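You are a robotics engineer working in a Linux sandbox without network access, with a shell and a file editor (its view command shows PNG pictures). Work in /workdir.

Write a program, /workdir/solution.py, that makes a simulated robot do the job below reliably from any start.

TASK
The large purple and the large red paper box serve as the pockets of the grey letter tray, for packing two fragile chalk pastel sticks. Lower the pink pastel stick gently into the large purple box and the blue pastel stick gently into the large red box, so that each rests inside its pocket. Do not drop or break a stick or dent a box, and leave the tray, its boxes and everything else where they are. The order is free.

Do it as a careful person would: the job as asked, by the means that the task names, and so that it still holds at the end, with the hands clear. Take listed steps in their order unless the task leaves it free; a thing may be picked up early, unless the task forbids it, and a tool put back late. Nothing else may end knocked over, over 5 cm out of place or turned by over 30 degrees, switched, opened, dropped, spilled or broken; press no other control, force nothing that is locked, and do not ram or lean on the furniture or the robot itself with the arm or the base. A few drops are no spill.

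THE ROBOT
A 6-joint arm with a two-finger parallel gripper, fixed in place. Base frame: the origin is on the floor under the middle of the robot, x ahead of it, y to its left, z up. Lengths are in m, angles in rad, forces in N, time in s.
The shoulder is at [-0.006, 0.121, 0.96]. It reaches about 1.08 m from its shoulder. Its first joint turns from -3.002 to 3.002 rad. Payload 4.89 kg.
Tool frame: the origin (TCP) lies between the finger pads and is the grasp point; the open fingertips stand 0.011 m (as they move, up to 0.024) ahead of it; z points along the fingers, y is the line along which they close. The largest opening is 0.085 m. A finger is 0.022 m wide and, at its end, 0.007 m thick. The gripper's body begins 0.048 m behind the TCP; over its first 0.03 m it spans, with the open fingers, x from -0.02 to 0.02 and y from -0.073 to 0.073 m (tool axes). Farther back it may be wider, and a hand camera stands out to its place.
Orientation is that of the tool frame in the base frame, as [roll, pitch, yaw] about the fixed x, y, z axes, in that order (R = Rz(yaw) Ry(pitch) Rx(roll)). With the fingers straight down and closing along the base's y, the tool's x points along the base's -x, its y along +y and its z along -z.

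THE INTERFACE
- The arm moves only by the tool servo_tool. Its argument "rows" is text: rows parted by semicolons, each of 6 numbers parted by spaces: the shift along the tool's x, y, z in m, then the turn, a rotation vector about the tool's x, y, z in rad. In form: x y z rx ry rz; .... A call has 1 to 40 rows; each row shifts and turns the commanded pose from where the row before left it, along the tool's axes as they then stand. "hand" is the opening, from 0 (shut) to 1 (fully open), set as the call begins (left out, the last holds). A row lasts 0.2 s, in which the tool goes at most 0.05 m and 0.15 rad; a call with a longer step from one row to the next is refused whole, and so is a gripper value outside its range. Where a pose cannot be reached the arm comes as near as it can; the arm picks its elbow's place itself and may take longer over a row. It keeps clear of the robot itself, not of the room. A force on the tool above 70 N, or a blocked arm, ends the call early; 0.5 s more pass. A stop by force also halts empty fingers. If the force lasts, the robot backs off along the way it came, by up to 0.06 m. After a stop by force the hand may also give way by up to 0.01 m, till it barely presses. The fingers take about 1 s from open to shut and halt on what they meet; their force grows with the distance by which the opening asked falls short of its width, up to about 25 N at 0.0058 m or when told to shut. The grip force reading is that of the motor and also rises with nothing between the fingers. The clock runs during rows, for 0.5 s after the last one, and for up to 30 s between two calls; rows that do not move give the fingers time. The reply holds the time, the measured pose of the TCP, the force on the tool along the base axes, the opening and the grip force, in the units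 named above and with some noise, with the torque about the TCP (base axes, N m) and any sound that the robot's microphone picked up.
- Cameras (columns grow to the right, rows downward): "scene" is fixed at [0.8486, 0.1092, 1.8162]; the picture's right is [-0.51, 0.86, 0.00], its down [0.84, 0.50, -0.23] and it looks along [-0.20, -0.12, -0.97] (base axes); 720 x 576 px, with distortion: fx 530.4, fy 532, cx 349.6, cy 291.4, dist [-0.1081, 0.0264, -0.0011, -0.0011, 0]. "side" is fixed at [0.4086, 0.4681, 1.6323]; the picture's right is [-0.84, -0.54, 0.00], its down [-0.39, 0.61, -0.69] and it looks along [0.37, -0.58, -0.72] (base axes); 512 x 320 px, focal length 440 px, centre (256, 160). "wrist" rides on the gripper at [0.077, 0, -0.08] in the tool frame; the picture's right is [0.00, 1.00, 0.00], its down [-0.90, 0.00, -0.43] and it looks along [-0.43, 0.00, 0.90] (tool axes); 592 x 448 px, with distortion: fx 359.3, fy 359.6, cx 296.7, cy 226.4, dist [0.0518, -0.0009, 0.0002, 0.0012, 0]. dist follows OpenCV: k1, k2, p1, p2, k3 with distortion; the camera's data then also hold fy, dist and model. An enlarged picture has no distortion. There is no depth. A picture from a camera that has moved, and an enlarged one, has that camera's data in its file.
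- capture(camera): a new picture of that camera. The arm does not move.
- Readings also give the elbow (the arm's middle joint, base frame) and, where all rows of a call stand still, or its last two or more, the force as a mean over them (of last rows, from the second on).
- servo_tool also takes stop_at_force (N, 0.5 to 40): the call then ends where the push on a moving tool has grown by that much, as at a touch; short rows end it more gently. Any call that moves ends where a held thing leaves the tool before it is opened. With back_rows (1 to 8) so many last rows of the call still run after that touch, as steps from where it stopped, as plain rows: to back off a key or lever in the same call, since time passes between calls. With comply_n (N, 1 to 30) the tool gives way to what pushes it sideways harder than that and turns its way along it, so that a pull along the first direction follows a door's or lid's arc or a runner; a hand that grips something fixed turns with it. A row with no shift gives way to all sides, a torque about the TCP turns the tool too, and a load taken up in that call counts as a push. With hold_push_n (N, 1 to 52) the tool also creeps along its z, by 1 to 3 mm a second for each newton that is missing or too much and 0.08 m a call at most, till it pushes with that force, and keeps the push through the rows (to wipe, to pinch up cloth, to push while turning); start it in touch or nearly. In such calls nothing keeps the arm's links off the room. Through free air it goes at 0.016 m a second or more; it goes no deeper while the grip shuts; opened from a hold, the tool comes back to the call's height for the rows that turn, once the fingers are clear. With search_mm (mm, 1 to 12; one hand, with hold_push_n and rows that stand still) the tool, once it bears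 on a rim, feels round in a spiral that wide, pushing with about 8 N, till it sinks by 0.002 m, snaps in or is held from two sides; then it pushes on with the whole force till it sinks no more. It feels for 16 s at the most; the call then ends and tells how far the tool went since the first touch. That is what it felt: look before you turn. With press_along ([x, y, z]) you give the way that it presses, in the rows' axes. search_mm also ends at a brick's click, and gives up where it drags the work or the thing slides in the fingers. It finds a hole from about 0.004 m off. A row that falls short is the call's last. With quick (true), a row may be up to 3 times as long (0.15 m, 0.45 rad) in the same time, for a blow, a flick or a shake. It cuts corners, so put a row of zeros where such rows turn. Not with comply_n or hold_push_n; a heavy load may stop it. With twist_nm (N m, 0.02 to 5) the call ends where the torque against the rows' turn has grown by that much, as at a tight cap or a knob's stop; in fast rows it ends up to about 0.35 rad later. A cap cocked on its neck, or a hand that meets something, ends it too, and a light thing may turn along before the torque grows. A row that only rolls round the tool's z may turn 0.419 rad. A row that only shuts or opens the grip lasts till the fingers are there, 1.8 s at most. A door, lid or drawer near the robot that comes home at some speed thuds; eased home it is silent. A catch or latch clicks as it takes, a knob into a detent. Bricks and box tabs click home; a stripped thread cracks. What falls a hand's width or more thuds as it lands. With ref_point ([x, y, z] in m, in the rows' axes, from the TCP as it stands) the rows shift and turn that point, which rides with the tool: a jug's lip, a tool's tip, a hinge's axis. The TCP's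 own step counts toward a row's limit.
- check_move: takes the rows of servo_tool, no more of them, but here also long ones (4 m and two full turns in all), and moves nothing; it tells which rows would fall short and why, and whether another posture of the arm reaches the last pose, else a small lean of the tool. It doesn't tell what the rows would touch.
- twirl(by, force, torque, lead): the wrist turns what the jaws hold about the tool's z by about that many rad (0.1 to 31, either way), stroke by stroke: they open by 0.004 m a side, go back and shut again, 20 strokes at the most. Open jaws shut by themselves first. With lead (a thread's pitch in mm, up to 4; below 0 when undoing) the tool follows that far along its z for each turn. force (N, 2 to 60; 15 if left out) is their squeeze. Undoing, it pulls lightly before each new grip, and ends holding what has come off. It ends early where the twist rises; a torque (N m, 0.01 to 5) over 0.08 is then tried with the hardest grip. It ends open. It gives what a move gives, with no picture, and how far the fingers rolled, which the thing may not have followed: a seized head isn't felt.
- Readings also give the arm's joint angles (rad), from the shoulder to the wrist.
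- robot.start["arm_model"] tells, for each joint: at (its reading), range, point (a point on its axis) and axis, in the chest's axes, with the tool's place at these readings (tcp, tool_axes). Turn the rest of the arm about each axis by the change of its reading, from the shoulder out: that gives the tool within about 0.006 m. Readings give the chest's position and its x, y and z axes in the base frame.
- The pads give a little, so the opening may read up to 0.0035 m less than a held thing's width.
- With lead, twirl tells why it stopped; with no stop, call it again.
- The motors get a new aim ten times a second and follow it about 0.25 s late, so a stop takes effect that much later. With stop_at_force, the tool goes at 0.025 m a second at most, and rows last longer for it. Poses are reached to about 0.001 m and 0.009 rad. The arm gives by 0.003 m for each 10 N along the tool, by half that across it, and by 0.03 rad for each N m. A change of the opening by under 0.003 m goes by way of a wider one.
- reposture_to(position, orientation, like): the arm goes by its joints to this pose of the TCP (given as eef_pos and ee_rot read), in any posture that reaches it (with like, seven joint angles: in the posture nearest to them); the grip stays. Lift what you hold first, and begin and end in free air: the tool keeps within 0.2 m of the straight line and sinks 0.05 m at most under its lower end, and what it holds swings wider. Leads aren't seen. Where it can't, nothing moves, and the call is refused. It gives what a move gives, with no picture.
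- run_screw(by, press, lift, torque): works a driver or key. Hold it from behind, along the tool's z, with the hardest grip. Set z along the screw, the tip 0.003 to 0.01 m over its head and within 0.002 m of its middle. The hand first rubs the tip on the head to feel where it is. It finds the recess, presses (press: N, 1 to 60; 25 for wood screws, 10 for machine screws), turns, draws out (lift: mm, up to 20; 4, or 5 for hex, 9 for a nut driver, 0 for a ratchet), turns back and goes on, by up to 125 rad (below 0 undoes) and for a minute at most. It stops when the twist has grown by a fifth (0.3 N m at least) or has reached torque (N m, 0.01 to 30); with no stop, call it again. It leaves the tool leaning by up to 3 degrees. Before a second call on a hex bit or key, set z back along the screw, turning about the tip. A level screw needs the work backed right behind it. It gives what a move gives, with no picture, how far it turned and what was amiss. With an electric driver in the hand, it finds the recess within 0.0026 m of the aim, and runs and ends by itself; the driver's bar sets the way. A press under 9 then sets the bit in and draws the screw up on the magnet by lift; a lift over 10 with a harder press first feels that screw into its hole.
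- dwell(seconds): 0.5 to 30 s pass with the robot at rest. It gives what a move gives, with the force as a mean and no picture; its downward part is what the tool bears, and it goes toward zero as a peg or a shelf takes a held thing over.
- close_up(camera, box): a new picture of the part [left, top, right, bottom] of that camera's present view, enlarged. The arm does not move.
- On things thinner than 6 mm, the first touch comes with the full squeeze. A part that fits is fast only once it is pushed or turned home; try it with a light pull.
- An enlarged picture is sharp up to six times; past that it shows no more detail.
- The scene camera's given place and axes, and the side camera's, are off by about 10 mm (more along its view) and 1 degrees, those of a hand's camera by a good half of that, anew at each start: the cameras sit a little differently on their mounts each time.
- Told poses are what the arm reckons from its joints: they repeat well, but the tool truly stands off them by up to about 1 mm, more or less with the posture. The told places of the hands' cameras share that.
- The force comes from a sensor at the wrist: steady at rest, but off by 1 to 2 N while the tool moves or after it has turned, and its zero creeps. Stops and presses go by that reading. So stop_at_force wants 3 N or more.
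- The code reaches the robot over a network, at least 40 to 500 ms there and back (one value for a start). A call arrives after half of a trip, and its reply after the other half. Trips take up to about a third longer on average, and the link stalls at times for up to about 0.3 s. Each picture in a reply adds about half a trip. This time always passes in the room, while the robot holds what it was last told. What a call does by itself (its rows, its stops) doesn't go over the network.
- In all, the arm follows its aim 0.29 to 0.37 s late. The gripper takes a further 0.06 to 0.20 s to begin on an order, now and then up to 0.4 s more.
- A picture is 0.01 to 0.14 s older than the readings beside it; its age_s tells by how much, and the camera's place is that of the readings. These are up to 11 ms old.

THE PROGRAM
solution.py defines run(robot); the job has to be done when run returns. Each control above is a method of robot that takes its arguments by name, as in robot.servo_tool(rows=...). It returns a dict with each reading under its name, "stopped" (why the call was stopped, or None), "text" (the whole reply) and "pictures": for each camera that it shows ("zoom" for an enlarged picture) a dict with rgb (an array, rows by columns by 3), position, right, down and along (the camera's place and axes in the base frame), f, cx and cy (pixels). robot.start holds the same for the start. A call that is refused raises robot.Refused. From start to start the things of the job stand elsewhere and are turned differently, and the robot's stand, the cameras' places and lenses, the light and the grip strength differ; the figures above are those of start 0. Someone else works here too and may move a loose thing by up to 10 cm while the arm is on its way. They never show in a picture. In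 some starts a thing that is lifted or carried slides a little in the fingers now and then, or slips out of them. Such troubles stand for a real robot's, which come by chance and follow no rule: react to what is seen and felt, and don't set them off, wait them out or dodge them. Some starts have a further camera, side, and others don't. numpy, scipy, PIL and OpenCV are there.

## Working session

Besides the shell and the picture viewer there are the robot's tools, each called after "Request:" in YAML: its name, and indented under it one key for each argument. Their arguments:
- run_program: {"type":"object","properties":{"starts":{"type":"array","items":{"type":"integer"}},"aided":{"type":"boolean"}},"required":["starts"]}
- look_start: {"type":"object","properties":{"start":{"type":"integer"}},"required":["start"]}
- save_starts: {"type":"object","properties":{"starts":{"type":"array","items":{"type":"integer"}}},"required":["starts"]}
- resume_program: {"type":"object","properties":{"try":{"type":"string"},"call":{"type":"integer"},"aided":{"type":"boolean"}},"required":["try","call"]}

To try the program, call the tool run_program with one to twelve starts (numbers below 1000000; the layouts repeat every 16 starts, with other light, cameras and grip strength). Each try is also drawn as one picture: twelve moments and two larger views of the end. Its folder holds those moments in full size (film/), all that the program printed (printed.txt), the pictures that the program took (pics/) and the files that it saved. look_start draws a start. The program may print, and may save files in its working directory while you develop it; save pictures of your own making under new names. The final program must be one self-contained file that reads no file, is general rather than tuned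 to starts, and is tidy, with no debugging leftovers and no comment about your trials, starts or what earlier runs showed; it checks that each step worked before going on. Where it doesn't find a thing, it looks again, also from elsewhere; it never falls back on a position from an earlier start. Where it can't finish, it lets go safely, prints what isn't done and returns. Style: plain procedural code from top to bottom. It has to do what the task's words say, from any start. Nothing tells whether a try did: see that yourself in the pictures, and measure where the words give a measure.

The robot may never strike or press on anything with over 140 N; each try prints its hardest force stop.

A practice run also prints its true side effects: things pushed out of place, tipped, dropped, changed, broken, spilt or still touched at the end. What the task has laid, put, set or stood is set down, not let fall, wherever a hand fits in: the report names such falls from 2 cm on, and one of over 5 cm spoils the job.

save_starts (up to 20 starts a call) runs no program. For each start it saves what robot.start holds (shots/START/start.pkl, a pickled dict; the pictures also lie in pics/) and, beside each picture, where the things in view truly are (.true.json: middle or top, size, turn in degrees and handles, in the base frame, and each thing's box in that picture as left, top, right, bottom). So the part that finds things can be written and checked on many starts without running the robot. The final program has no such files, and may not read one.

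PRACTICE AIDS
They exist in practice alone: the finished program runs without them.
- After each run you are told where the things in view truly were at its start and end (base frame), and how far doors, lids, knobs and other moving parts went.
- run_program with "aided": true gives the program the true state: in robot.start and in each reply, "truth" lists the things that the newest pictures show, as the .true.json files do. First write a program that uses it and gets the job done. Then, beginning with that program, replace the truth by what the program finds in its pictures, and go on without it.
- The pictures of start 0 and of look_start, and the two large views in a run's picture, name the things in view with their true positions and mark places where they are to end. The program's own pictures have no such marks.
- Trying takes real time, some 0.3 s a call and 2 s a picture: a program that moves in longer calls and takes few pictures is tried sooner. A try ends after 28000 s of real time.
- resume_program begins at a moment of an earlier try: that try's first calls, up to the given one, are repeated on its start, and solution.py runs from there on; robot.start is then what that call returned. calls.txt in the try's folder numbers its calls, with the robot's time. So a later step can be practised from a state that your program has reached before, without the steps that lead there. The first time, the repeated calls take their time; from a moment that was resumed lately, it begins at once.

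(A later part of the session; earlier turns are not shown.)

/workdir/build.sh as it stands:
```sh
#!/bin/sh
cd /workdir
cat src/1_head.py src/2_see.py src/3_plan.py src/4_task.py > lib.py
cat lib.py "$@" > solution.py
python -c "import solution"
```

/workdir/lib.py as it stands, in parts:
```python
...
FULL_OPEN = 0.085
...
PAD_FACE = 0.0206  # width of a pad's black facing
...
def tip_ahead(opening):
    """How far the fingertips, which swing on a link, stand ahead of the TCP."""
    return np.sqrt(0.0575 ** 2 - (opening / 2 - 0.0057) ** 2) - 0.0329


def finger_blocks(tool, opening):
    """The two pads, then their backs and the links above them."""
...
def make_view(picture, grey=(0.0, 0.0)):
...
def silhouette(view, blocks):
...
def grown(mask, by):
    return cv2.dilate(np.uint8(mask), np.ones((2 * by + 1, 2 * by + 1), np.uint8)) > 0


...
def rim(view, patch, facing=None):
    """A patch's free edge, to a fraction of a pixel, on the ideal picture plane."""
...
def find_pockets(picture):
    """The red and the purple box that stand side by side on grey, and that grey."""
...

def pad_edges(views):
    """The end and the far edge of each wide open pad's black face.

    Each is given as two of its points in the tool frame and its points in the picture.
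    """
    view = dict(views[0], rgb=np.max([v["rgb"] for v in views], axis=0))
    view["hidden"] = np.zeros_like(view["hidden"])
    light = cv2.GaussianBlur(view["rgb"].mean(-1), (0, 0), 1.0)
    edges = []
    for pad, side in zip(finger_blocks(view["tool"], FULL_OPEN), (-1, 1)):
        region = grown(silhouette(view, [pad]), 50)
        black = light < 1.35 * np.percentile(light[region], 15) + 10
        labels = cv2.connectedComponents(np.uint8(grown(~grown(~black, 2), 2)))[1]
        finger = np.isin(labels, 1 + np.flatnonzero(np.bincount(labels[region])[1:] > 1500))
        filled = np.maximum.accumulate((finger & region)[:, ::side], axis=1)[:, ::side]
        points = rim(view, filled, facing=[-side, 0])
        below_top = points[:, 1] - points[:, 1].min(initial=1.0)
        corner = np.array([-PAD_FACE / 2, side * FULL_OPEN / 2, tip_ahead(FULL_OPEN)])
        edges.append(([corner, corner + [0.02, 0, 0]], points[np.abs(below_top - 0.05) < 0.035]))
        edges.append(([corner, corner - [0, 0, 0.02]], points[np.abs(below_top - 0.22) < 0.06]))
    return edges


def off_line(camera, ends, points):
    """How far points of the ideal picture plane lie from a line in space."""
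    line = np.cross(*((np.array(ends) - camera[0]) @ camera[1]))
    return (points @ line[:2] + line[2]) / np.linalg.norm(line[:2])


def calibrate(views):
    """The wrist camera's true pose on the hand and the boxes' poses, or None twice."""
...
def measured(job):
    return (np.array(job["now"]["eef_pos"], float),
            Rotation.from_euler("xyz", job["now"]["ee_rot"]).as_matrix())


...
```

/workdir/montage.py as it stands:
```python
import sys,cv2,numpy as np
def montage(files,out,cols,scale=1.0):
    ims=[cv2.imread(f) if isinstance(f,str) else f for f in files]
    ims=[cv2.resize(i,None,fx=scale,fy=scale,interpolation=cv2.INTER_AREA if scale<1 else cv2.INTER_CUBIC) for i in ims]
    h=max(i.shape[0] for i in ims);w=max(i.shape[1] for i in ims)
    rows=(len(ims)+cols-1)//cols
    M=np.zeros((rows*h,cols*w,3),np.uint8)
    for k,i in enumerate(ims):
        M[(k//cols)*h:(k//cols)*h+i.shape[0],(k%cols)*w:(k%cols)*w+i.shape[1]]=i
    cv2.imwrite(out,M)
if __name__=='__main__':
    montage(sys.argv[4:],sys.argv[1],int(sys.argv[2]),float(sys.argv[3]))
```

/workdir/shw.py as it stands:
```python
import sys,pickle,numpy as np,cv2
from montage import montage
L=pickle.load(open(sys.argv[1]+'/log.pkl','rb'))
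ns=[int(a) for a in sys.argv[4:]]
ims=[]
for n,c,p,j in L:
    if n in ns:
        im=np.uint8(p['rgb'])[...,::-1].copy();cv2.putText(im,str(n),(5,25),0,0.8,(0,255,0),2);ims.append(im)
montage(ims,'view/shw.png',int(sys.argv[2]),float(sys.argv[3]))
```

Request:
run_program:
  starts: [16,17,18,21,23,27,28,31]
  aided: true

```text
start 16: the program ran to its end; ended at 181 s after 95 calls; force stops 0; side effects: pastel was dropped, not set down; picture: runs/014_start16/film.png
truly, at the start (base frame, m): pink pastel stick middle [0.785, -0.14, 0.755], turned 0.0 degrees; purple large paper box middle [0.89, 0.03, 0.772], turned -90.0 degrees; blue pastel stick middle [0.809, -0.399, 0.755], turned 142.0 degrees; red large paper box middle [0.89, 0.17, 0.772], turned -90.0 degrees; letter tray middle [0.89, 0.1, 0.782], turned 0.0 degrees
truly, at the end (base frame, m): pink pastel stick middle [0.84, 0.042, 0.76], turned 0.0 degrees; purple large paper box middle [0.841, 0.042, 0.772], turned -90.0 degrees; blue pastel stick middle [0.891, 0.146, 0.76], turned 173.0 degrees; red large paper box middle [0.89, 0.17, 0.772], turned -90.0 degrees; letter tray middle [0.89, 0.1, 0.782], turned 0.0 degrees
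Done: the blue stick lies in the red box.
Done: the pink stick lies in the purple box.

start 17: the program ran to its end; ended at 415 s after 157 calls; force stops 0; side effects: none; picture: runs/014_start17/film.png
truly, at the start (base frame, m): pink pastel stick middle [0.889, -0.241, 0.755], turned -121.0 degrees; purple large paper box middle [0.94, 0.03, 0.772], turned -90.0 degrees; blue pastel stick middle [0.959, -0.154, 0.755], turned 37.0 degrees; red large paper box middle [0.94, 0.17, 0.772], turned -90.0 degrees
truly, at the end (base frame, m): pink pastel stick middle [0.936, -0.049, 0.763], turned -141.0 degrees; purple large paper box middle [0.94, 0.03, 0.772], turned -90.0 degrees; blue pastel stick middle [0.94, 0.17, 0.76], turned 45.0 degrees; red large paper box middle [0.94, 0.17, 0.772], turned -90.0 degrees
Done: the blue stick lies in the red box.
Not done: the pink stick was not seen to lie in the purple box.

start 18: the program ran to its end; ended at 242 s after 114 calls; force stops 0; side effects: none; picture: runs/014_start18/film.png
truly, at the start (base frame, m): pink pastel stick middle [0.835, -0.38, 0.755], turned -63.0 degrees; purple large paper box middle [0.84, -0.02, 0.772], turned -90.0 degrees; blue pastel stick middle [0.852, -0.449, 0.755], turned 166.0 degrees; red large paper box middle [0.84, 0.12, 0.772], turned -90.0 degrees
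truly, at the end (base frame, m): pink pastel stick middle [0.839, -0.019, 0.76], turned -45.0 degrees; purple large paper box middle [0.84, -0.02, 0.772], turned -90.0 degrees; blue pastel stick middle [0.84, 0.119, 0.76], turned -135.0 degrees; red large paper box middle [0.84, 0.12, 0.772], turned -90.0 degrees
Done: the blue stick lies in the red box.
Done: the pink stick lies in the purple box.

start 21: the program ran to its end; ended at 785 s after 373 calls; force stops 0; side effects: none; picture: runs/014_start21/film.png
truly, at the start (base frame, m): pink pastel stick middle [0.929, -0.249, 0.755], turned 150.0 degrees; purple large paper box middle [0.89, 0.03, 0.772], turned -90.0 degrees; blue pastel stick middle [0.815, -0.154, 0.755], turned 141.0 degrees; red large paper box middle [0.89, 0.17, 0.772], turned -90.0 degrees
truly, at the end (base frame, m): pink pastel stick middle [0.891, -0.223, 0.755], turned 165.0 degrees; purple large paper box middle [0.89, 0.03, 0.772], turned -90.0 degrees; blue pastel stick middle [0.891, 0.05, 0.76], turned 179.0 degrees; red large paper box middle [0.89, 0.17, 0.772], turned -90.0 degrees
Not done: the blue stick was not seen to lie in the red box.
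Not done: the pink stick was not seen to lie in the purple box.

start 23: the program ran to its end; ended at 241 s after 113 calls; force stops 0; side effects: none; picture: runs/014_start23/film.png
truly, at the start (base frame, m): pink pastel stick middle [0.86, -0.244, 0.755], turned -58.0 degrees; purple large paper box middle [0.94, -0.02, 0.772], turned -90.0 degrees; blue pastel stick middle [0.851, -0.313, 0.755], turned 88.0 degrees; red large paper box middle [0.94, 0.12, 0.772], turned -90.0 degrees
truly, at the end (base frame, m): pink pastel stick middle [0.939, -0.019, 0.76], turned -45.0 degrees; purple large paper box middle [0.94, -0.02, 0.772], turned -90.0 degrees; blue pastel stick middle [0.94, 0.12, 0.76], turned 180.0 degrees; red large paper box middle [0.94, 0.12, 0.772], turned -90.0 degrees
Done: the blue stick lies in the red box.
Done: the pink stick lies in the purple box.

start 27: the program ran to its end; ended at 604 s after 286 calls; force stops 0; side effects: none; picture: runs/014_start27/film.png
truly, at the start (base frame, m): pink pastel stick middle [1.014, -0.066, 0.755], turned -151.0 degrees; purple large paper box middle [0.84, 0.08, 0.772], turned -90.0 degrees; blue pastel stick middle [0.831, -0.152, 0.755], turned -127.0 degrees; red large paper box middle [0.84, 0.22, 0.772], turned -90.0 degrees; letter tray middle [0.84, 0.15, 0.782], turned 0.0 degrees
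truly, at the end (base frame, m): pink pastel stick middle [0.84, -0.172, 0.755], turned -147.0 degrees; purple large paper box middle [0.84, 0.08, 0.772], turned -90.0 degrees; blue pastel stick middle [0.839, 0.066, 0.776], turned -89.0 degrees; red large paper box middle [0.84, 0.22, 0.772], turned -90.0 degrees; letter tray middle [0.84, 0.15, 0.782], turned 0.0 degrees
truly, parts that move: ink pad lid turns from 0 (shut) to 180 (open) degrees: 180 at the start, 180 to 180 on the way, 180 at the end
The two large boxes could not be found and measured.
Not done: the blue stick was not seen to lie in the red box.
Not done: the pink stick was not seen to lie in the purple box.

start 28: the program ran to its end; ended at 250 s after 116 calls; force stops 0; side effects: none; picture: runs/014_start28/film.png
truly, at the start (base frame, m): pink pastel stick middle [0.92, -0.297, 0.755], turned 10.0 degrees; purple large paper box middle [0.89, 0.03, 0.772], turned -90.0 degrees; blue pastel stick middle [0.798, -0.339, 0.755], turned -30.0 degrees; red large paper box middle [0.89, 0.17, 0.772], turned -90.0 degrees
truly, at the end (base frame, m): pink pastel stick middle [0.89, 0.031, 0.76], turned 91.0 degrees; purple large paper box middle [0.89, 0.032, 0.772], turned -89.0 degrees; blue pastel stick middle [0.888, 0.17, 0.76], turned -1.0 degrees; red large paper box middle [0.89, 0.17, 0.772], turned -90.0 degrees
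Done: the blue stick lies in the red box.
Done: the pink stick lies in the purple box.

start 31: the program ran to its end; ended at 187 s after 87 calls; force stops 0; side effects: none; picture: runs/014_start31/film.png
truly, at the start (base frame, m): pink pastel stick middle [0.819, -0.298, 0.755], turned -45.0 degrees; purple large paper box middle [0.94, -0.02, 0.772], turned -90.0 degrees; blue pastel stick middle [0.93, -0.307, 0.755], turned 121.0 degrees; red large paper box middle [0.94, 0.12, 0.772], turned -90.0 degrees
truly, at the end (base frame, m): pink pastel stick middle [0.936, -0.017, 0.76], turned -45.0 degrees; purple large paper box middle [0.94, -0.02, 0.772], turned -90.0 degrees; blue pastel stick middle [0.952, 0.102, 0.76], turned 159.0 degrees; red large paper box middle [0.942, 0.12, 0.772], turned -89.0 degrees
Done: the blue stick lies in the red box.
Done: the pink stick lies in the purple box.
```

```bash
cd /workdir && ./build.sh; python sumt.py 'runs/014*' | sed -E 's/ h\([^)]*\)//g'
```

```text
014_start16 c c C | blue f5.9 INJECT blue 0.031 | pink f7.5 INJECT pink 0.090 miss | pink f14.8 low z30.5 F3.38
014_start17 c c C | blue f8.4 INJECT blue 0.206 | blue f21.1 low z27.0 F2.03 | pink f21.2 INJECT pink 0.084 miss miss miss c c C miss miss miss miss c c C miss miss miss miss
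014_start18 c c C | blue f4.2 INJECT blue 0.134 | blue f6.2 low z26.4 F1.79 | pink f5.8 INJECT pink 0.067 | pink f7.1 low z27.5 F1.46
014_start21 c c C | blue f4.6 INJECT blue 0.120 NOPLAN NOPLAN NOPLAN NOPLAN NOPLAN NOPLAN | pink f6.5 NOPLAN NOROUTE low z22.1 F1.41 ASIDE | pink f6.3 NOPLAN NOROUTE low z21.8 F1.76 ASIDE | pink f5.5 NOPLAN NOROUTE low z22.1 F1.31 ASIDE | pink f6.4 NOPLAN NOROUTE low z21.3 F1.19 ASIDE c c C NOPLAN NOPLAN NOPLAN NOPLAN NOPLAN NOPLAN NOPLAN NOPLAN | pink f6.5 NOPLAN NOROUTE low z21.6 F2.1 ASIDE | pink f6.0 NOPLAN NOROUTE low z21.5 F1.99 ASIDE | pink f5.3 NOPLAN NOROUTE low z22.0 F2.02 ASIDE | pink f5.8 NOPLAN NOROUTE low z21.5 F2.84 ASIDE c c C NOPLAN NOPLAN NOPLAN NOPLAN NOPLAN NOPLAN NOPLAN NOPLAN | pink f6.8 NOPLAN NOROUTE low z22.4 F1.8 ASIDE | pink f5.4 NOPLAN NOROUTE low z21.9 F2.92 ASIDE | pink f5.7 NOPLAN NOROUTE low z21.4 F2.45 ASIDE | pink f6.2 NOPLAN NOROUTE low z21.8 F1.77 ASIDE
014_start23 c c C | blue f8.4 INJECT blue 0.199 | blue f17.2 low z29.2 F2.58 | pink f18.0 INJECT pink 0.063 | pink f7.8 low z28.4 F2.18
014_start27 c c c c c c c c c c c C miss | blue f6.2 INJECT blue 0.156 miss miss | pink f19.0 NOPLAN NOROUTE INJECT pink 0.053 ASIDE | pink f18.9 NOPLAN NOROUTE low z23.3 F1.5 ASIDE | pink f4.1 NOPLAN NOROUTE low z22.3 F1.67 ASIDE | pink f7.3 NOPLAN NOROUTE low z22.7 F2.29 ASIDE c c C miss miss miss miss | pink f6.2 NOPLAN NOROUTE low z23.9 F1.48 ASIDE | pink f7.0 NOPLAN NOROUTE low z23.5 F1.21 ASIDE | pink f7.5 NOPLAN NOROUTE low z23.3 F1.35 ASIDE | pink f7.8 NOPLAN NOROUTE low z23.5 F1.52 ASIDE
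014_start28 c c C | blue f20.1 INJECT blue 0.136 | blue f20.2 low z27.0 F2.16 miss | pink f20.6 INJECT pink 0.056 | pink f20.2 low z30.7 F2.0
014_start31 c c C | blue f22.5 INJECT blue 0.026 | pink f21.3 INJECT pink 0.130 | pink f21.0 low z27.9 F2.49
```

```bash
cd /workdir && cat > t_cal.py <<'E'
import pickle,sys
from lib import *
import lib
from montage import montage
np.set_printoptions(precision=2,suppress=True,linewidth=200)
L=pickle.load(open(sys.argv[1]+'/log.pkl','rb'))
V=[];g=(0,0)
for n,c,p,j in L[:int(sys.argv[2])]:
    if c!='wrist': continue
    b,gg=find_pockets(p)
    if b: g=gg
    v=dict(make_view(p,g),tool=measured(j),boxes=b if V else None)
    v['hidden']=grown(silhouette(v,finger_blocks(v['tool'],FULL_OPEN)),35);V.append(v)
    print(n,bool(b),gg,j['now']['grip_width'])
of=lib.fit
def f(m,gs,sp,*a):
    r=of(m,gs,sp,*a);x=m(r);print(r[:6]*1e3)
    k=0
    for e,p in pad_edges(V): print(len(p),np.median(np.abs(x[k:k+len(p)])),np.median(x[k:k+len(p)]));k+=len(p)
    print(np.percentile(np.abs(x[k:]),[50,90]));return r
lib.fit=f
print(calibrate(V)[0])
im=np.uint8(np.max([v['rgb'] for v in V],0))[...,::-1].copy()
im=np.uint8(255*(im/255)**0.5)
for e,p in pad_edges(V):
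    if len(p):
      for u,w in cv2.projectPoints(np.c_[p,np.ones(len(p))],np.zeros(3),np.zeros(3),V[0]['lens'],V[0]['dist'])[0][:,0]: im[int(round(w)),int(round(u))]=(0,255,0)
montage([im,np.uint8(V[2]['rgb'])[...,::-1].copy()],'view/cal.png',2,1.0)
E
python t_cal.py runs/014_start27 5
```

```text
3 False None 0.0851
5 True [-0.02  0.05] 0.0851
7 True [-0.01  0.06] 0.0851
9 True [-0.02  0.05] 0.0851
[  4.35  -7.61  -3.01  -2.84  -7.55 -10.34]
29 5.2750981641845085 -5.2750981641845085
43 0.20881072025935013 -0.1697496123560453
25 11.82432867660805 -11.82432867660805
45 0.1440938358472316 0.08786458148162375
[0.33 0.91]
None
```

View /workdir/view/cal.png

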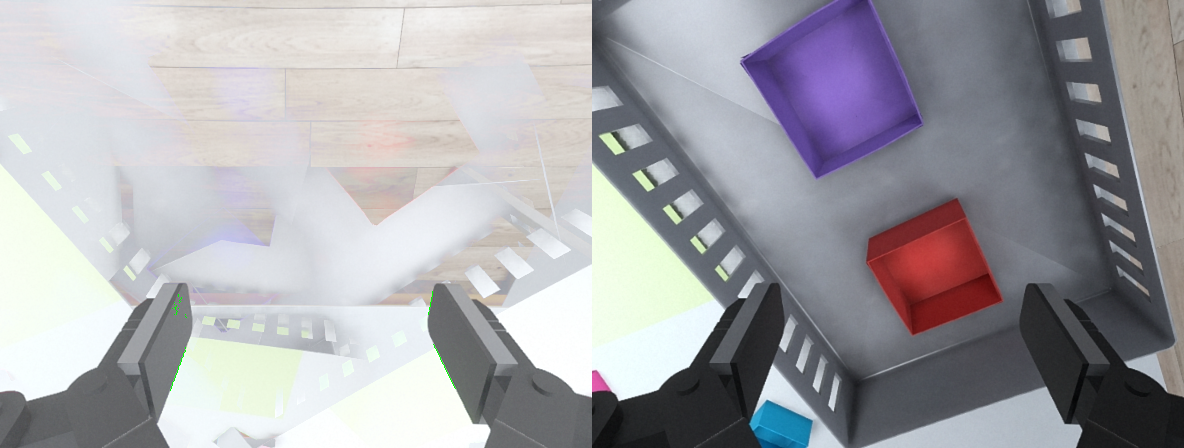

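```bash
cd /workdir && cat > mkcal.py <<'E'
import pickle,glob,os
from lib import *
os.makedirs('cal',exist_ok=True)
for d in sorted(glob.glob('runs/0[1-9]*/trace.txt')):
    d=d[:-10];o='cal/'+d[5:]+'.pkl'
    if os.path.exists(o): continue
    L=[x for x in pickle.load(open(d+'/log.pkl','rb')) if x[1]=='wrist'][:4]
    pickle.dump(L,open(o,'wb'))
E
python mkcal.py; cat > t_cal2.py <<'E'
import pickle,glob
from lib import *
np.set_printoptions(precision=2,suppress=True,linewidth=200)
R=[]
for f in sorted(glob.glob('cal/*')):
    L=pickle.load(open(f,'rb'))
    V=[dict(make_view(p),tool=measured(j)) for n,c,p,j in L]
    light=cv2.GaussianBlur(np.max([v['rgb'] for v in V],0).mean(-1),(0,0),1.0)
    E=pad_edges(V)
    for k,side in enumerate((-1,1)):
        region=grown(silhouette(V[0],[finger_blocks(V[0]['tool'],FULL_OPEN)[k]]),50)
        p=np.vstack([E[2*k][1],E[2*k+1][1]])
        u,w=np.int32(np.round(cv2.projectPoints(np.c_[p,np.ones(len(p))],np.zeros(3),np.zeros(3),V[0]['lens'],V[0]['dist'])[0][:,0].T))
        inner=min(light[b,min(a-side*5,a-side*50):max(a-side*5,a-side*50)].min() for a,b in zip(u,w))
        R.append([*np.percentile(light[region],[15,50,85]),light[w,u+side*4].max(),inner])
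R=np.array(R);print(np.percentile(R,[0,5,25,50,75,95,100],axis=0))
for name,t in (('old',1.35*R[:,0]+10),('geo85',np.sqrt(R[:,0]*R[:,2])),('geo50',np.sqrt(R[:,0]*R[:,1])),('.3',R[:,0]+.3*(R[:,1]-R[:,0]))):
    print(name,np.sort(t/R[:,3])[:6],np.sort(R[:,4]/t)[:8])
E
python t_cal2.py
```

```text
[[ 34.09 122.55 183.25  39.99  64.91]
 [ 41.22 138.79 218.76  47.29  92.4 ]
 [ 45.3  164.26 234.7   52.27 103.66]
 [ 48.08 179.85 244.03  55.49 114.71]
 [ 52.35 196.68 251.54  59.96 136.08]
 [ 62.67 229.14 254.54  66.64 211.42]
 [ 72.47 243.46 254.77 143.27 251.75]]
old [0.53 1.   1.04 1.13 1.15 1.16] [0.99 1.01 1.08 1.11 1.13 1.17 1.21 1.24]
geo85 [0.76 1.38 1.53 1.61 1.68 1.69] [0.65 0.81 0.81 0.84 0.85 0.85 0.9  0.91]
geo50 [0.69 1.21 1.27 1.29 1.35 1.36] [0.81 0.85 0.92 0.92 0.96 1.03 1.04 1.06]
.3 [0.66 1.15 1.17 1.22 1.26 1.26] [0.86 0.91 0.98 1.01 1.03 1.1  1.12 1.13]
```

```bash
cd /workdir && python - <<'E'
s=open('src/2_see.py').read()
i=s.index('def pad_edges(');j=s.index('def off_line(')
s=s[:i]+'''def pad_points(view, black, region, side):
    """The points of a pad's end and of its far edge, given which pixels count as black."""
    labels = cv2.connectedComponents(np.uint8(grown(~grown(~black, 2), 2)))[1]
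    finger = np.isin(labels, 1 + np.flatnonzero(np.bincount(labels[region])[1:] > 1500))
    filled = np.maximum.accumulate((finger & region)[:, ::side], axis=1)[:, ::side]
    points = rim(view, filled, facing=[-side, 0])
    below_top = points[:, 1] - points[:, 1].min(initial=1.0)
    return points[np.abs(below_top - 0.05) < 0.035], points[np.abs(below_top - 0.22) < 0.06]


def crookedness(edges):
    return sum(np.linalg.eigvalsh(np.cov(edge.T))[0] if len(edge) > 15 else 1 for edge in edges)


def pad_edges(views):
    """The end and the far edge of each wide open pad's black face.

    Each is given as two of its points in the tool frame and its points in the picture.
    The brightest of all views is taken at each pixel, so that only the fingers stay dark.
    """
    view = dict(views[0], rgb=np.max([v["rgb"] for v in views], axis=0))
    view["hidden"] = np.zeros_like(view["hidden"])
    light = cv2.GaussianBlur(view["rgb"].mean(-1), (0, 0), 1.0)
    edges = []
    for pad, side in zip(finger_blocks(view["tool"], FULL_OPEN), (-1, 1)):
        region = grown(silhouette(view, [pad]), 50)
        dark, bright = np.percentile(light[region], [15, 50])
        end, far = min((pad_points(view, light < dark + share * (bright - dark), region, side)
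                        for share in (0.17, 0.25, 0.35, 0.5)), key=crookedness)
        corner = np.array([-PAD_FACE / 2, side * FULL_OPEN / 2, tip_ahead(FULL_OPEN)])
        edges += [([corner, corner + [0.02, 0, 0]], end), ([corner, corner - [0, 0, 0.02]], far)]
    return edges


'''+s[j:]
open('src/2_see.py','w').write(s)
E
./build.sh; cat > t_cal3.py <<'E'
import pickle,glob,json,re
from lib import *
import lib
from multiprocessing import Pool
np.set_printoptions(precision=2,suppress=True,linewidth=200)
def one(f):
    V=[];g=(0,0)
    for n,c,p,j in pickle.load(open(f,'rb')):
        b,gg=find_pockets(p)
        if b: g=gg
        v=dict(make_view(p,g),tool=measured(j),boxes=b if V else None)
        v['hidden']=grown(silhouette(v,finger_blocks(v['tool'],FULL_OPEN)),35);V.append(v)
    m,b=calibrate(V)
    if m is None: print(f,'FAIL',[bool(v['boxes']) for v in V]);return [np.nan]*9
    i=int(re.search(r'start(\d+)',f)[1])
    T={t['name'].split()[0]:t for t in json.load(open(f'shots/{i%16}/pics/000_scene.true.json'))['things'][:4]}
    E=pad_edges(V)
    return [*(b['red'][0]-T['red']['centre'])*1e3,*[359*np.median(off_line(m,e,p)) for e,p in E],359*crookedness([p for e,p in E])**.5,min(len(p) for e,p in E)]
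R=np.array(Pool(4).map(one,sorted(glob.glob('cal/*'))));print(len(R));print(np.nanpercentile(R,[0,5,50,95,100],axis=0))
E
python t_cal3.py; nproc; grep -v -E '^(inspect|locate|in_pocket|ranked|find_box)' runs/014_start16/trace.txt | awk '/INJECT pink/{f=1} f' | cut -c1-200 | head -44
```

```text
cal/011_start106.pkl FAIL [False, True, True, False]
34
[[-0.99 -1.33 -1.09 -0.27 -0.17 -0.33 -0.12  0.13 25.  ]
 [-0.54 -0.6  -0.86 -0.21 -0.1  -0.21 -0.1   0.15 25.  ]
 [ 0.21  0.22 -0.01  0.02  0.01  0.04 -0.    0.23 25.  ]
 [ 0.73  0.73  0.79  0.15  0.11  0.18  0.08  0.45 26.  ]
 [ 1.06  1.26  2.05  0.22  0.15  0.38  0.1   0.53 26.  ]]
2
INJECT pink 0.090
lay_in_pocket pink -> False (0.2s)
  #47 t89.9 n4 {'hand': 0.2} p[0.8896, -0.0604, 0.8307] F[-0.92, -0.27, 0.54] w0.0172 f0.1  
  #48 t92.4 n9  p[0.8896, -0.0603, 0.8704] F[-1.25, 0.09, 0.45] w0.0172 f0.0  
  #49 t95.8 n13 {'hand': 0.271} p[0.8723, -0.0594, 0.9211] F[0.03, -0.39, -0.24] w0.0231 f0.0  
  #50 cap wrist pink [0.883, -0.049, 0.763] y39.0 t11 blue [0.891, 0.146, 0.76] y173.0 t0
look  -> {pink:<884.1 -49.2 760.8 y39.5 t-0.0 r0.0>} (0.1s)
  #51 t100.1 n16 {'hand': 0.271} p[0.8835, -0.0409, 0.8882] F[-0.23, 0.45, 1.16] w0.0231 f0.1  
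  #52 cap wrist pink [0.883, -0.049, 0.763] y39.0 t11 blue [0.891, 0.146, 0.76] y173.0 t0
look  -> {pink:<884.8 -47.1 760.8 y40.2 t-0.0 r0.0>} (0.1s)
  #53 t103.2 n11  p[0.8837, -0.039, 0.8335] F[-0.43, 0.43, 0.87] w0.0231 f0.0  
  #54 cap wrist pink [0.883, -0.048, 0.763] y39.0 t11 blue [0.891, 0.146, 0.76] y173.0 t0
look  -> {pink:<886.1 -46.3 760.8 y39.8 t-0.0 r0.0>} (0.1s)
  #55 t105.6 n7  p[0.8853, -0.038, 0.8066] F[-0.36, 0.38, 0.92] w0.0231 f0.1  
  #56 cap wrist pink [0.883, -0.048, 0.763] y39.0 t11 blue [0.891, 0.146, 0.76] y173.0 t0
look  -> {pink:<887.3 -45.7 760.8 y39.8 t0.0 r0.0>} (0.1s)
approach pink -> None (0.4s)
pick pink -> False (0.7s)
  #57 t109.1 n13  p[0.8855, -0.0381, 0.8704] F[-0.31, 0.35, 0.84] w0.0231 f0.0  
  #58 t113.0 n16 {'hand': 0.271} p[0.8692, -0.045, 0.9207] F[0.11, -0.29, -0.07] w0.0231 f0.2  
  #59 cap wrist pink [0.883, -0.048, 0.763] y39.0 t11 blue [0.891, 0.146, 0.76] y173.0 t0
look  -> {pink:<884.1 -49.1 760.8 y38.8 t-0.0 r0.0>} (0.1s)
  #60 t116.7 n13 {'hand': 0.271} p[0.8953, -0.0364, 0.8869] F[-1.39, -0.22, 0.43] w0.0231 f0.0  
  #61 cap wrist pink [0.883, -0.048, 0.763] y39.0 t11 blue [0.891, 0.146, 0.76] y173.0 t0
look  -> {pink:<882.4 -48.4 760.8 y39.8 t-0.0 r0.0>} (0.1s)
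  #62 t119.8 n11  p[0.8936, -0.0352, 0.8313] F[-1.37, 0.14, 0.55] w0.0231 f0.1  
  #63 cap wrist pink [0.883, -0.048, 0.763] y39.0 t11 blue [0.891, 0.146, 0.76] y173.0 t0
look  -> {pink:<883.3 -47.7 760.8 y40.0 t-0.0 r0.0>} (0.1s)
  #64 t122.1 n7  p[0.8942, -0.0348, 0.8042] F[-1.42, 0.02, 0.36] w0.0231 f0.1  
  #65 cap wrist pink [0.883, -0.048, 0.763] y39.0 t11 blue [0.891, 0.146, 0.76] y173.0 t0
look  -> {pink:<883.1 -47.8 760.8 y39.7 t-0.0 r0.0>} (0.1s)
  #66 t123.8 n4  p[0.8942, -0.0348, 0.7996] F[-1.36, 0.03, 0.49] w0.0231 f0.1  
approach pink -> <894.0 -34.7 786.4 y-141.7 t11.4 r-6.9> (0.3s)
  #67 t128.9 n22 {'stop_at_force': 3.5} p[0.8944, -0.0347, 0.787] F[0.18, 0.27, -0.15] w0.0231 f0.2  
  #68 t131.0 n4 {'hand': 0.092} p[0.8945, -0.0347, 0.786] F[0.12, 0.15, -0.1] w0.0100 f14.4  
pinch  -> True (0.0s)
  #69 t133.7 n10  p[0.8943, -0.035, 0.8168] F[0.31, 0.07, -0.27] w0.0100 f14.8  
pick pink -> True (0.5s)
  #70 cap wrist pink [0.882, -0.048, 0.794] y39.0 t10 blue [0.891, 0.146, 0.76] y173.0 t0
find_held_stick pink -> <11.2 0.1 29.2 y0.0 t6.9 r0.0> (0.1s)
route pink -> [13: <894.3 -34.9 823.3 y-141.7 t11.4 r-6.9>..<855.9 41.3 844.7 y-179.5 t6.9 r-0.0>] (0.1s)
  #71 t138.1 n16  p[0.8559, 0.0412, 0.8442] F[1.37, -0.31, -0.73] w0.0100 f15.2  
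  #72 cap wrist pink [0.84, 0.041, 0.82] y0.0 t3 blue [0.891, 0.146, 0.76] y173.0 t0
find_held_stick pink -> <11.1 0.2 29.2 y0.0 t6.7 r0.0> (0.1s)
```

```bash
cd /workdir && grep -E '^(find_box|calibrate|INJECT|route|pick)|cap' runs/014_start16/trace.txt | cut -c1-150 | sed -n 5,36p;  python shw.py runs/014_start16 4 0.6 9 29 31 50
```

```text
  #7 cap wrist pink [0.785, -0.14, 0.755] y0.0 t0 blue [0.809, -0.399, 0.755] y142.0 t0
calibrate  -> (None None) (0.0s)
  #9 cap wrist pink [0.785, -0.14, 0.755] y0.0 t0 blue [0.809, -0.399, 0.755] y142.0 t0
calibrate  -> (<90.1 -2.9 -80.3 y90.1 t0.3 r-25.9> {red:<890.2 170.0 772.4 y0.0 t0.0 r0.0> purple:<889.9 29.7 772.4 y-179.8 t0.0 r0.0>}) (0.2s)
  #11 cap wrist pink [0.785, -0.14, 0.755] y0.0 t0 blue [0.809, -0.399, 0.755] y142.0 t0
  #13 cap wrist pink [0.785, -0.14, 0.755] y0.0 t0 blue [0.809, -0.399, 0.755] y142.0 t0
  #15 cap wrist pink [0.785, -0.14, 0.755] y0.0 t0 blue [0.809, -0.399, 0.755] y142.0 t0
  #17 cap wrist pink [0.785, -0.14, 0.755] y0.0 t0 blue [0.809, -0.399, 0.755] y142.0 t0
pick blue -> True (0.4s)
  #22 cap wrist pink [0.785, -0.14, 0.755] y0.0 t0 blue [0.809, -0.399, 0.785] y142.0 t0
route blue -> [43: <808.2 -398.4 809.1 y142.2 t0.0 r0.0>..<889.0 169.9 829.8 y-180.0 t-1.1 r0.0>] (0.1s)
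INJECT blue 0.031
  #30 cap wrist pink [0.785, -0.14, 0.755] y0.0 t0 blue [0.891, 0.146, 0.76] y173.0 t0
find_box red -> <890.1 170.3 772.4 y-0.1 t0.0 r0.0> (0.0s)
  #32 cap wrist pink [0.785, -0.14, 0.755] y0.0 t0 blue [0.891, 0.146, 0.76] y173.0 t0
  #34 cap wrist pink [0.785, -0.14, 0.755] y0.0 t0 blue [0.891, 0.146, 0.76] y173.0 t0
  #36 cap wrist pink [0.785, -0.14, 0.755] y0.0 t0 blue [0.891, 0.146, 0.76] y173.0 t0
  #38 cap wrist pink [0.785, -0.14, 0.755] y0.0 t0 blue [0.891, 0.146, 0.76] y173.0 t0
pick pink -> True (0.4s)
  #43 cap wrist pink [0.785, -0.14, 0.784] y0.0 t1 blue [0.891, 0.146, 0.76] y173.0 t0
route pink -> [20: <784.9 -139.9 809.6 y-180.0 t0.0 r0.0>..<889.6 29.4 830.4 y-134.8 t-0.8 r-0.0>] (0.1s)
INJECT pink 0.090
  #50 cap wrist pink [0.883, -0.049, 0.763] y39.0 t11 blue [0.891, 0.146, 0.76] y173.0 t0
  #52 cap wrist pink [0.883, -0.049, 0.763] y39.0 t11 blue [0.891, 0.146, 0.76] y173.0 t0
find_box purple -> <889.9 29.5 772.4 y89.7 t0.0 r0.0> (0.0s)
  #54 cap wrist pink [0.883, -0.048, 0.763] y39.0 t11 blue [0.891, 0.146, 0.76] y173.0 t0
find_box purple -> <841.2 41.3 772.5 y90.5 t0.0 r0.0> (0.0s)
  #56 cap wrist pink [0.883, -0.048, 0.763] y39.0 t11 blue [0.891, 0.146, 0.76] y173.0 t0
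pick pink -> False (0.7s)
  #59 cap wrist pink [0.883, -0.048, 0.763] y39.0 t11 blue [0.891, 0.146, 0.76] y173.0 t0
  #61 cap wrist pink [0.883, -0.048, 0.763] y39.0 t11 blue [0.891, 0.146, 0.76] y173.0 t0
  #63 cap wrist pink [0.883, -0.048, 0.763] y39.0 t11 blue [0.891, 0.146, 0.76] y173.0 t0
```

View /workdir/runs/014_start16/film.png

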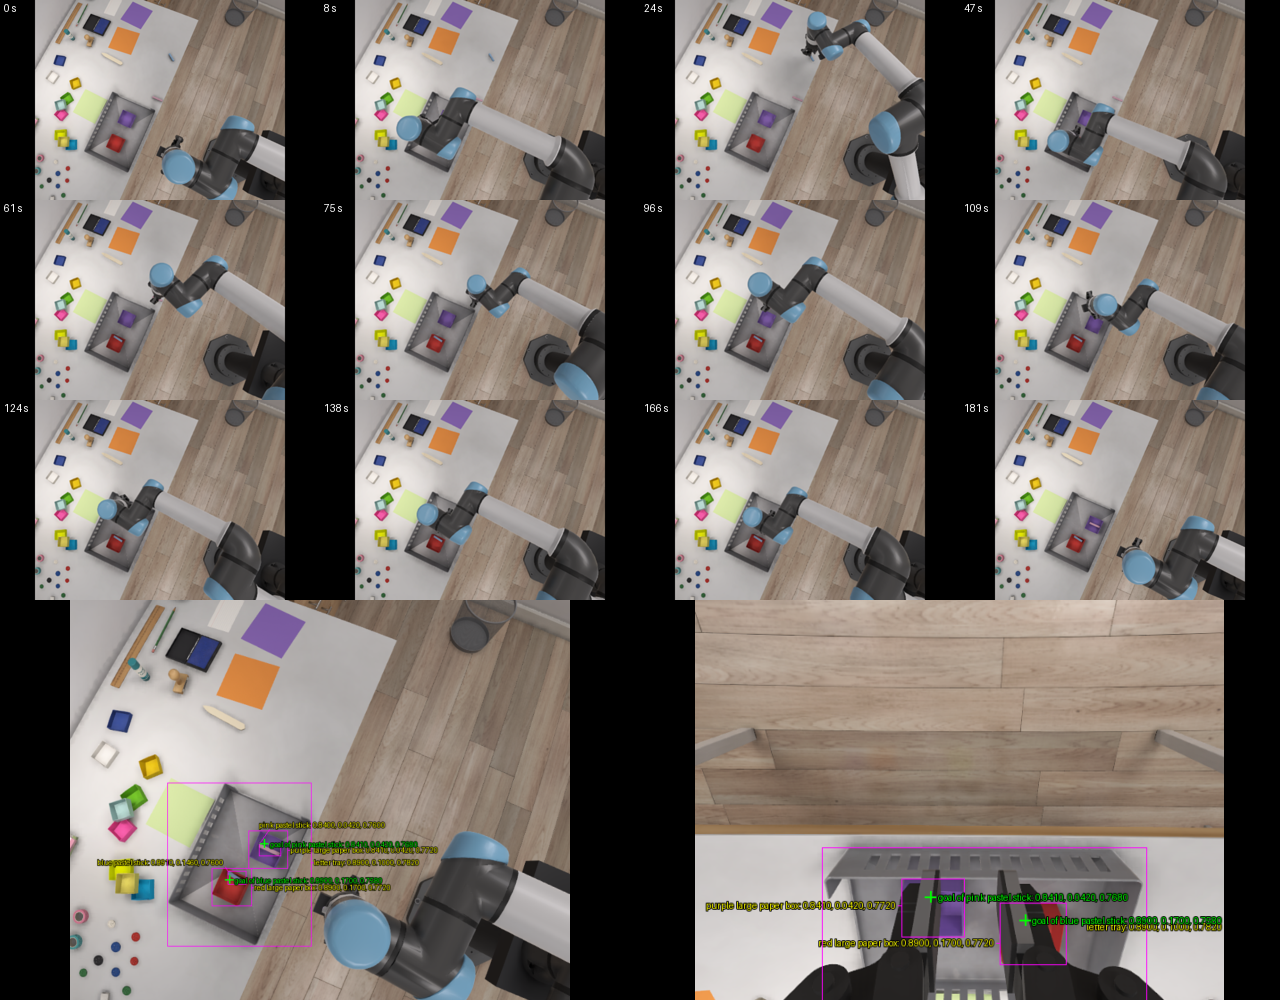

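```bash
cd /workdir && grep -v -E '^(inspect|locate|in_pocket|find_box)' runs/014_start17/trace.txt | awk '/INJECT pink/{f=1} f' | grep -v ' n[0-9]' | cut -c1-100 | sed -n 3,14p; grep -v -E '^(inspect|locate|in_pocket|find_box)' runs/014_start27/trace.txt | awk '/INJECT blue/{f=1} f' | grep -v ' n[0-9]' | cut -c1-130 | sed -n 3,14p;  N=$(awk '/INJECT pink/{f=1} f' runs/014_start17/trace.txt | grep 'cap wrist' | head -4 | sed -E 's/ *#([0-9]+).*/\1/'); python shw.py runs/014_start17 4 0.62 $N
```

```text
  #78 cap wrist pink [0.936, -0.049, 0.763] y-141.0 t11 blue [0.94, 0.17, 0.76] y45.0 t0
look  -> {pink:<937.3 -49.5 759.9 y38.6 t-0.0 r0.0>} (0.1s)
ranked pink -> [2: <935.0 -42.6 787.7 y44.3 t22.2 r13.8>..<933.3 -44.0 787.6 y46.0 t27.8 r13.8>] (0.
  #80 cap wrist pink [0.936, -0.049, 0.763] y-141.0 t11 blue [0.94, 0.17, 0.76] y45.0 t0
look  -> {} (0.1s)
approach pink -> None (0.1s)
pick pink -> False (0.3s)
  #82 cap wrist pink [0.936, -0.049, 0.763] y-141.0 t11 blue [0.94, 0.17, 0.76] y45.0 t0
look  -> {pink:<937.5 -49.0 759.9 y38.5 t-0.0 r0.0>} (0.1s)
ranked pink -> [1: <933.6 -43.4 787.6 y45.9 t27.8 r13.8>..<933.6 -43.4 787.6 y45.9 t27.8 r13.8>] (0.
  #84 cap wrist pink [0.936, -0.049, 0.763] y-141.0 t11 blue [0.94, 0.17, 0.76] y45.0 t0
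look  -> {} (0.1s)
  #57 cap wrist pink [1.014, -0.066, 0.755] y-151.0 t0 blue [0.839, 0.066, 0.776] y-89.0 t43
look  -> {blue:<846.9 68.5 760.7 y103.6 t-0.0 r0.0>} (0.1s)
ranked blue -> [30: <844.1 80.1 782.5 y103.6 t-0.0 r0.0>..<836.5 83.3 787.8 y-79.2 t11.1 r-13.8>] (0.3s)
  #59 cap wrist pink [1.014, -0.066, 0.755] y-151.0 t0 blue [0.839, 0.066, 0.776] y-89.0 t43
look  -> {blue:<840.0 59.1 760.7 y93.8 t-0.0 r0.0>} (0.1s)
approach blue -> None (0.2s)
pick blue -> False (0.5s)
  #61 cap wrist pink [1.014, -0.066, 0.755] y-151.0 t0 blue [0.839, 0.066, 0.776] y-89.0 t43
look  -> {blue:<846.6 68.8 760.7 y102.9 t-0.0 r0.0>} (0.1s)
ranked blue -> [32: <843.9 80.5 782.5 y102.9 t-0.0 r0.0>..<836.4 83.8 787.8 y-79.8 t11.1 r-13.8>] (0.3s)
  #63 cap wrist pink [1.014, -0.066, 0.755] y-151.0 t0 blue [0.839, 0.066, 0.776] y-89.0 t43
look  -> {blue:<840.2 59.1 760.7 y93.9 t-0.0 r0.0>} (0.2s)
```

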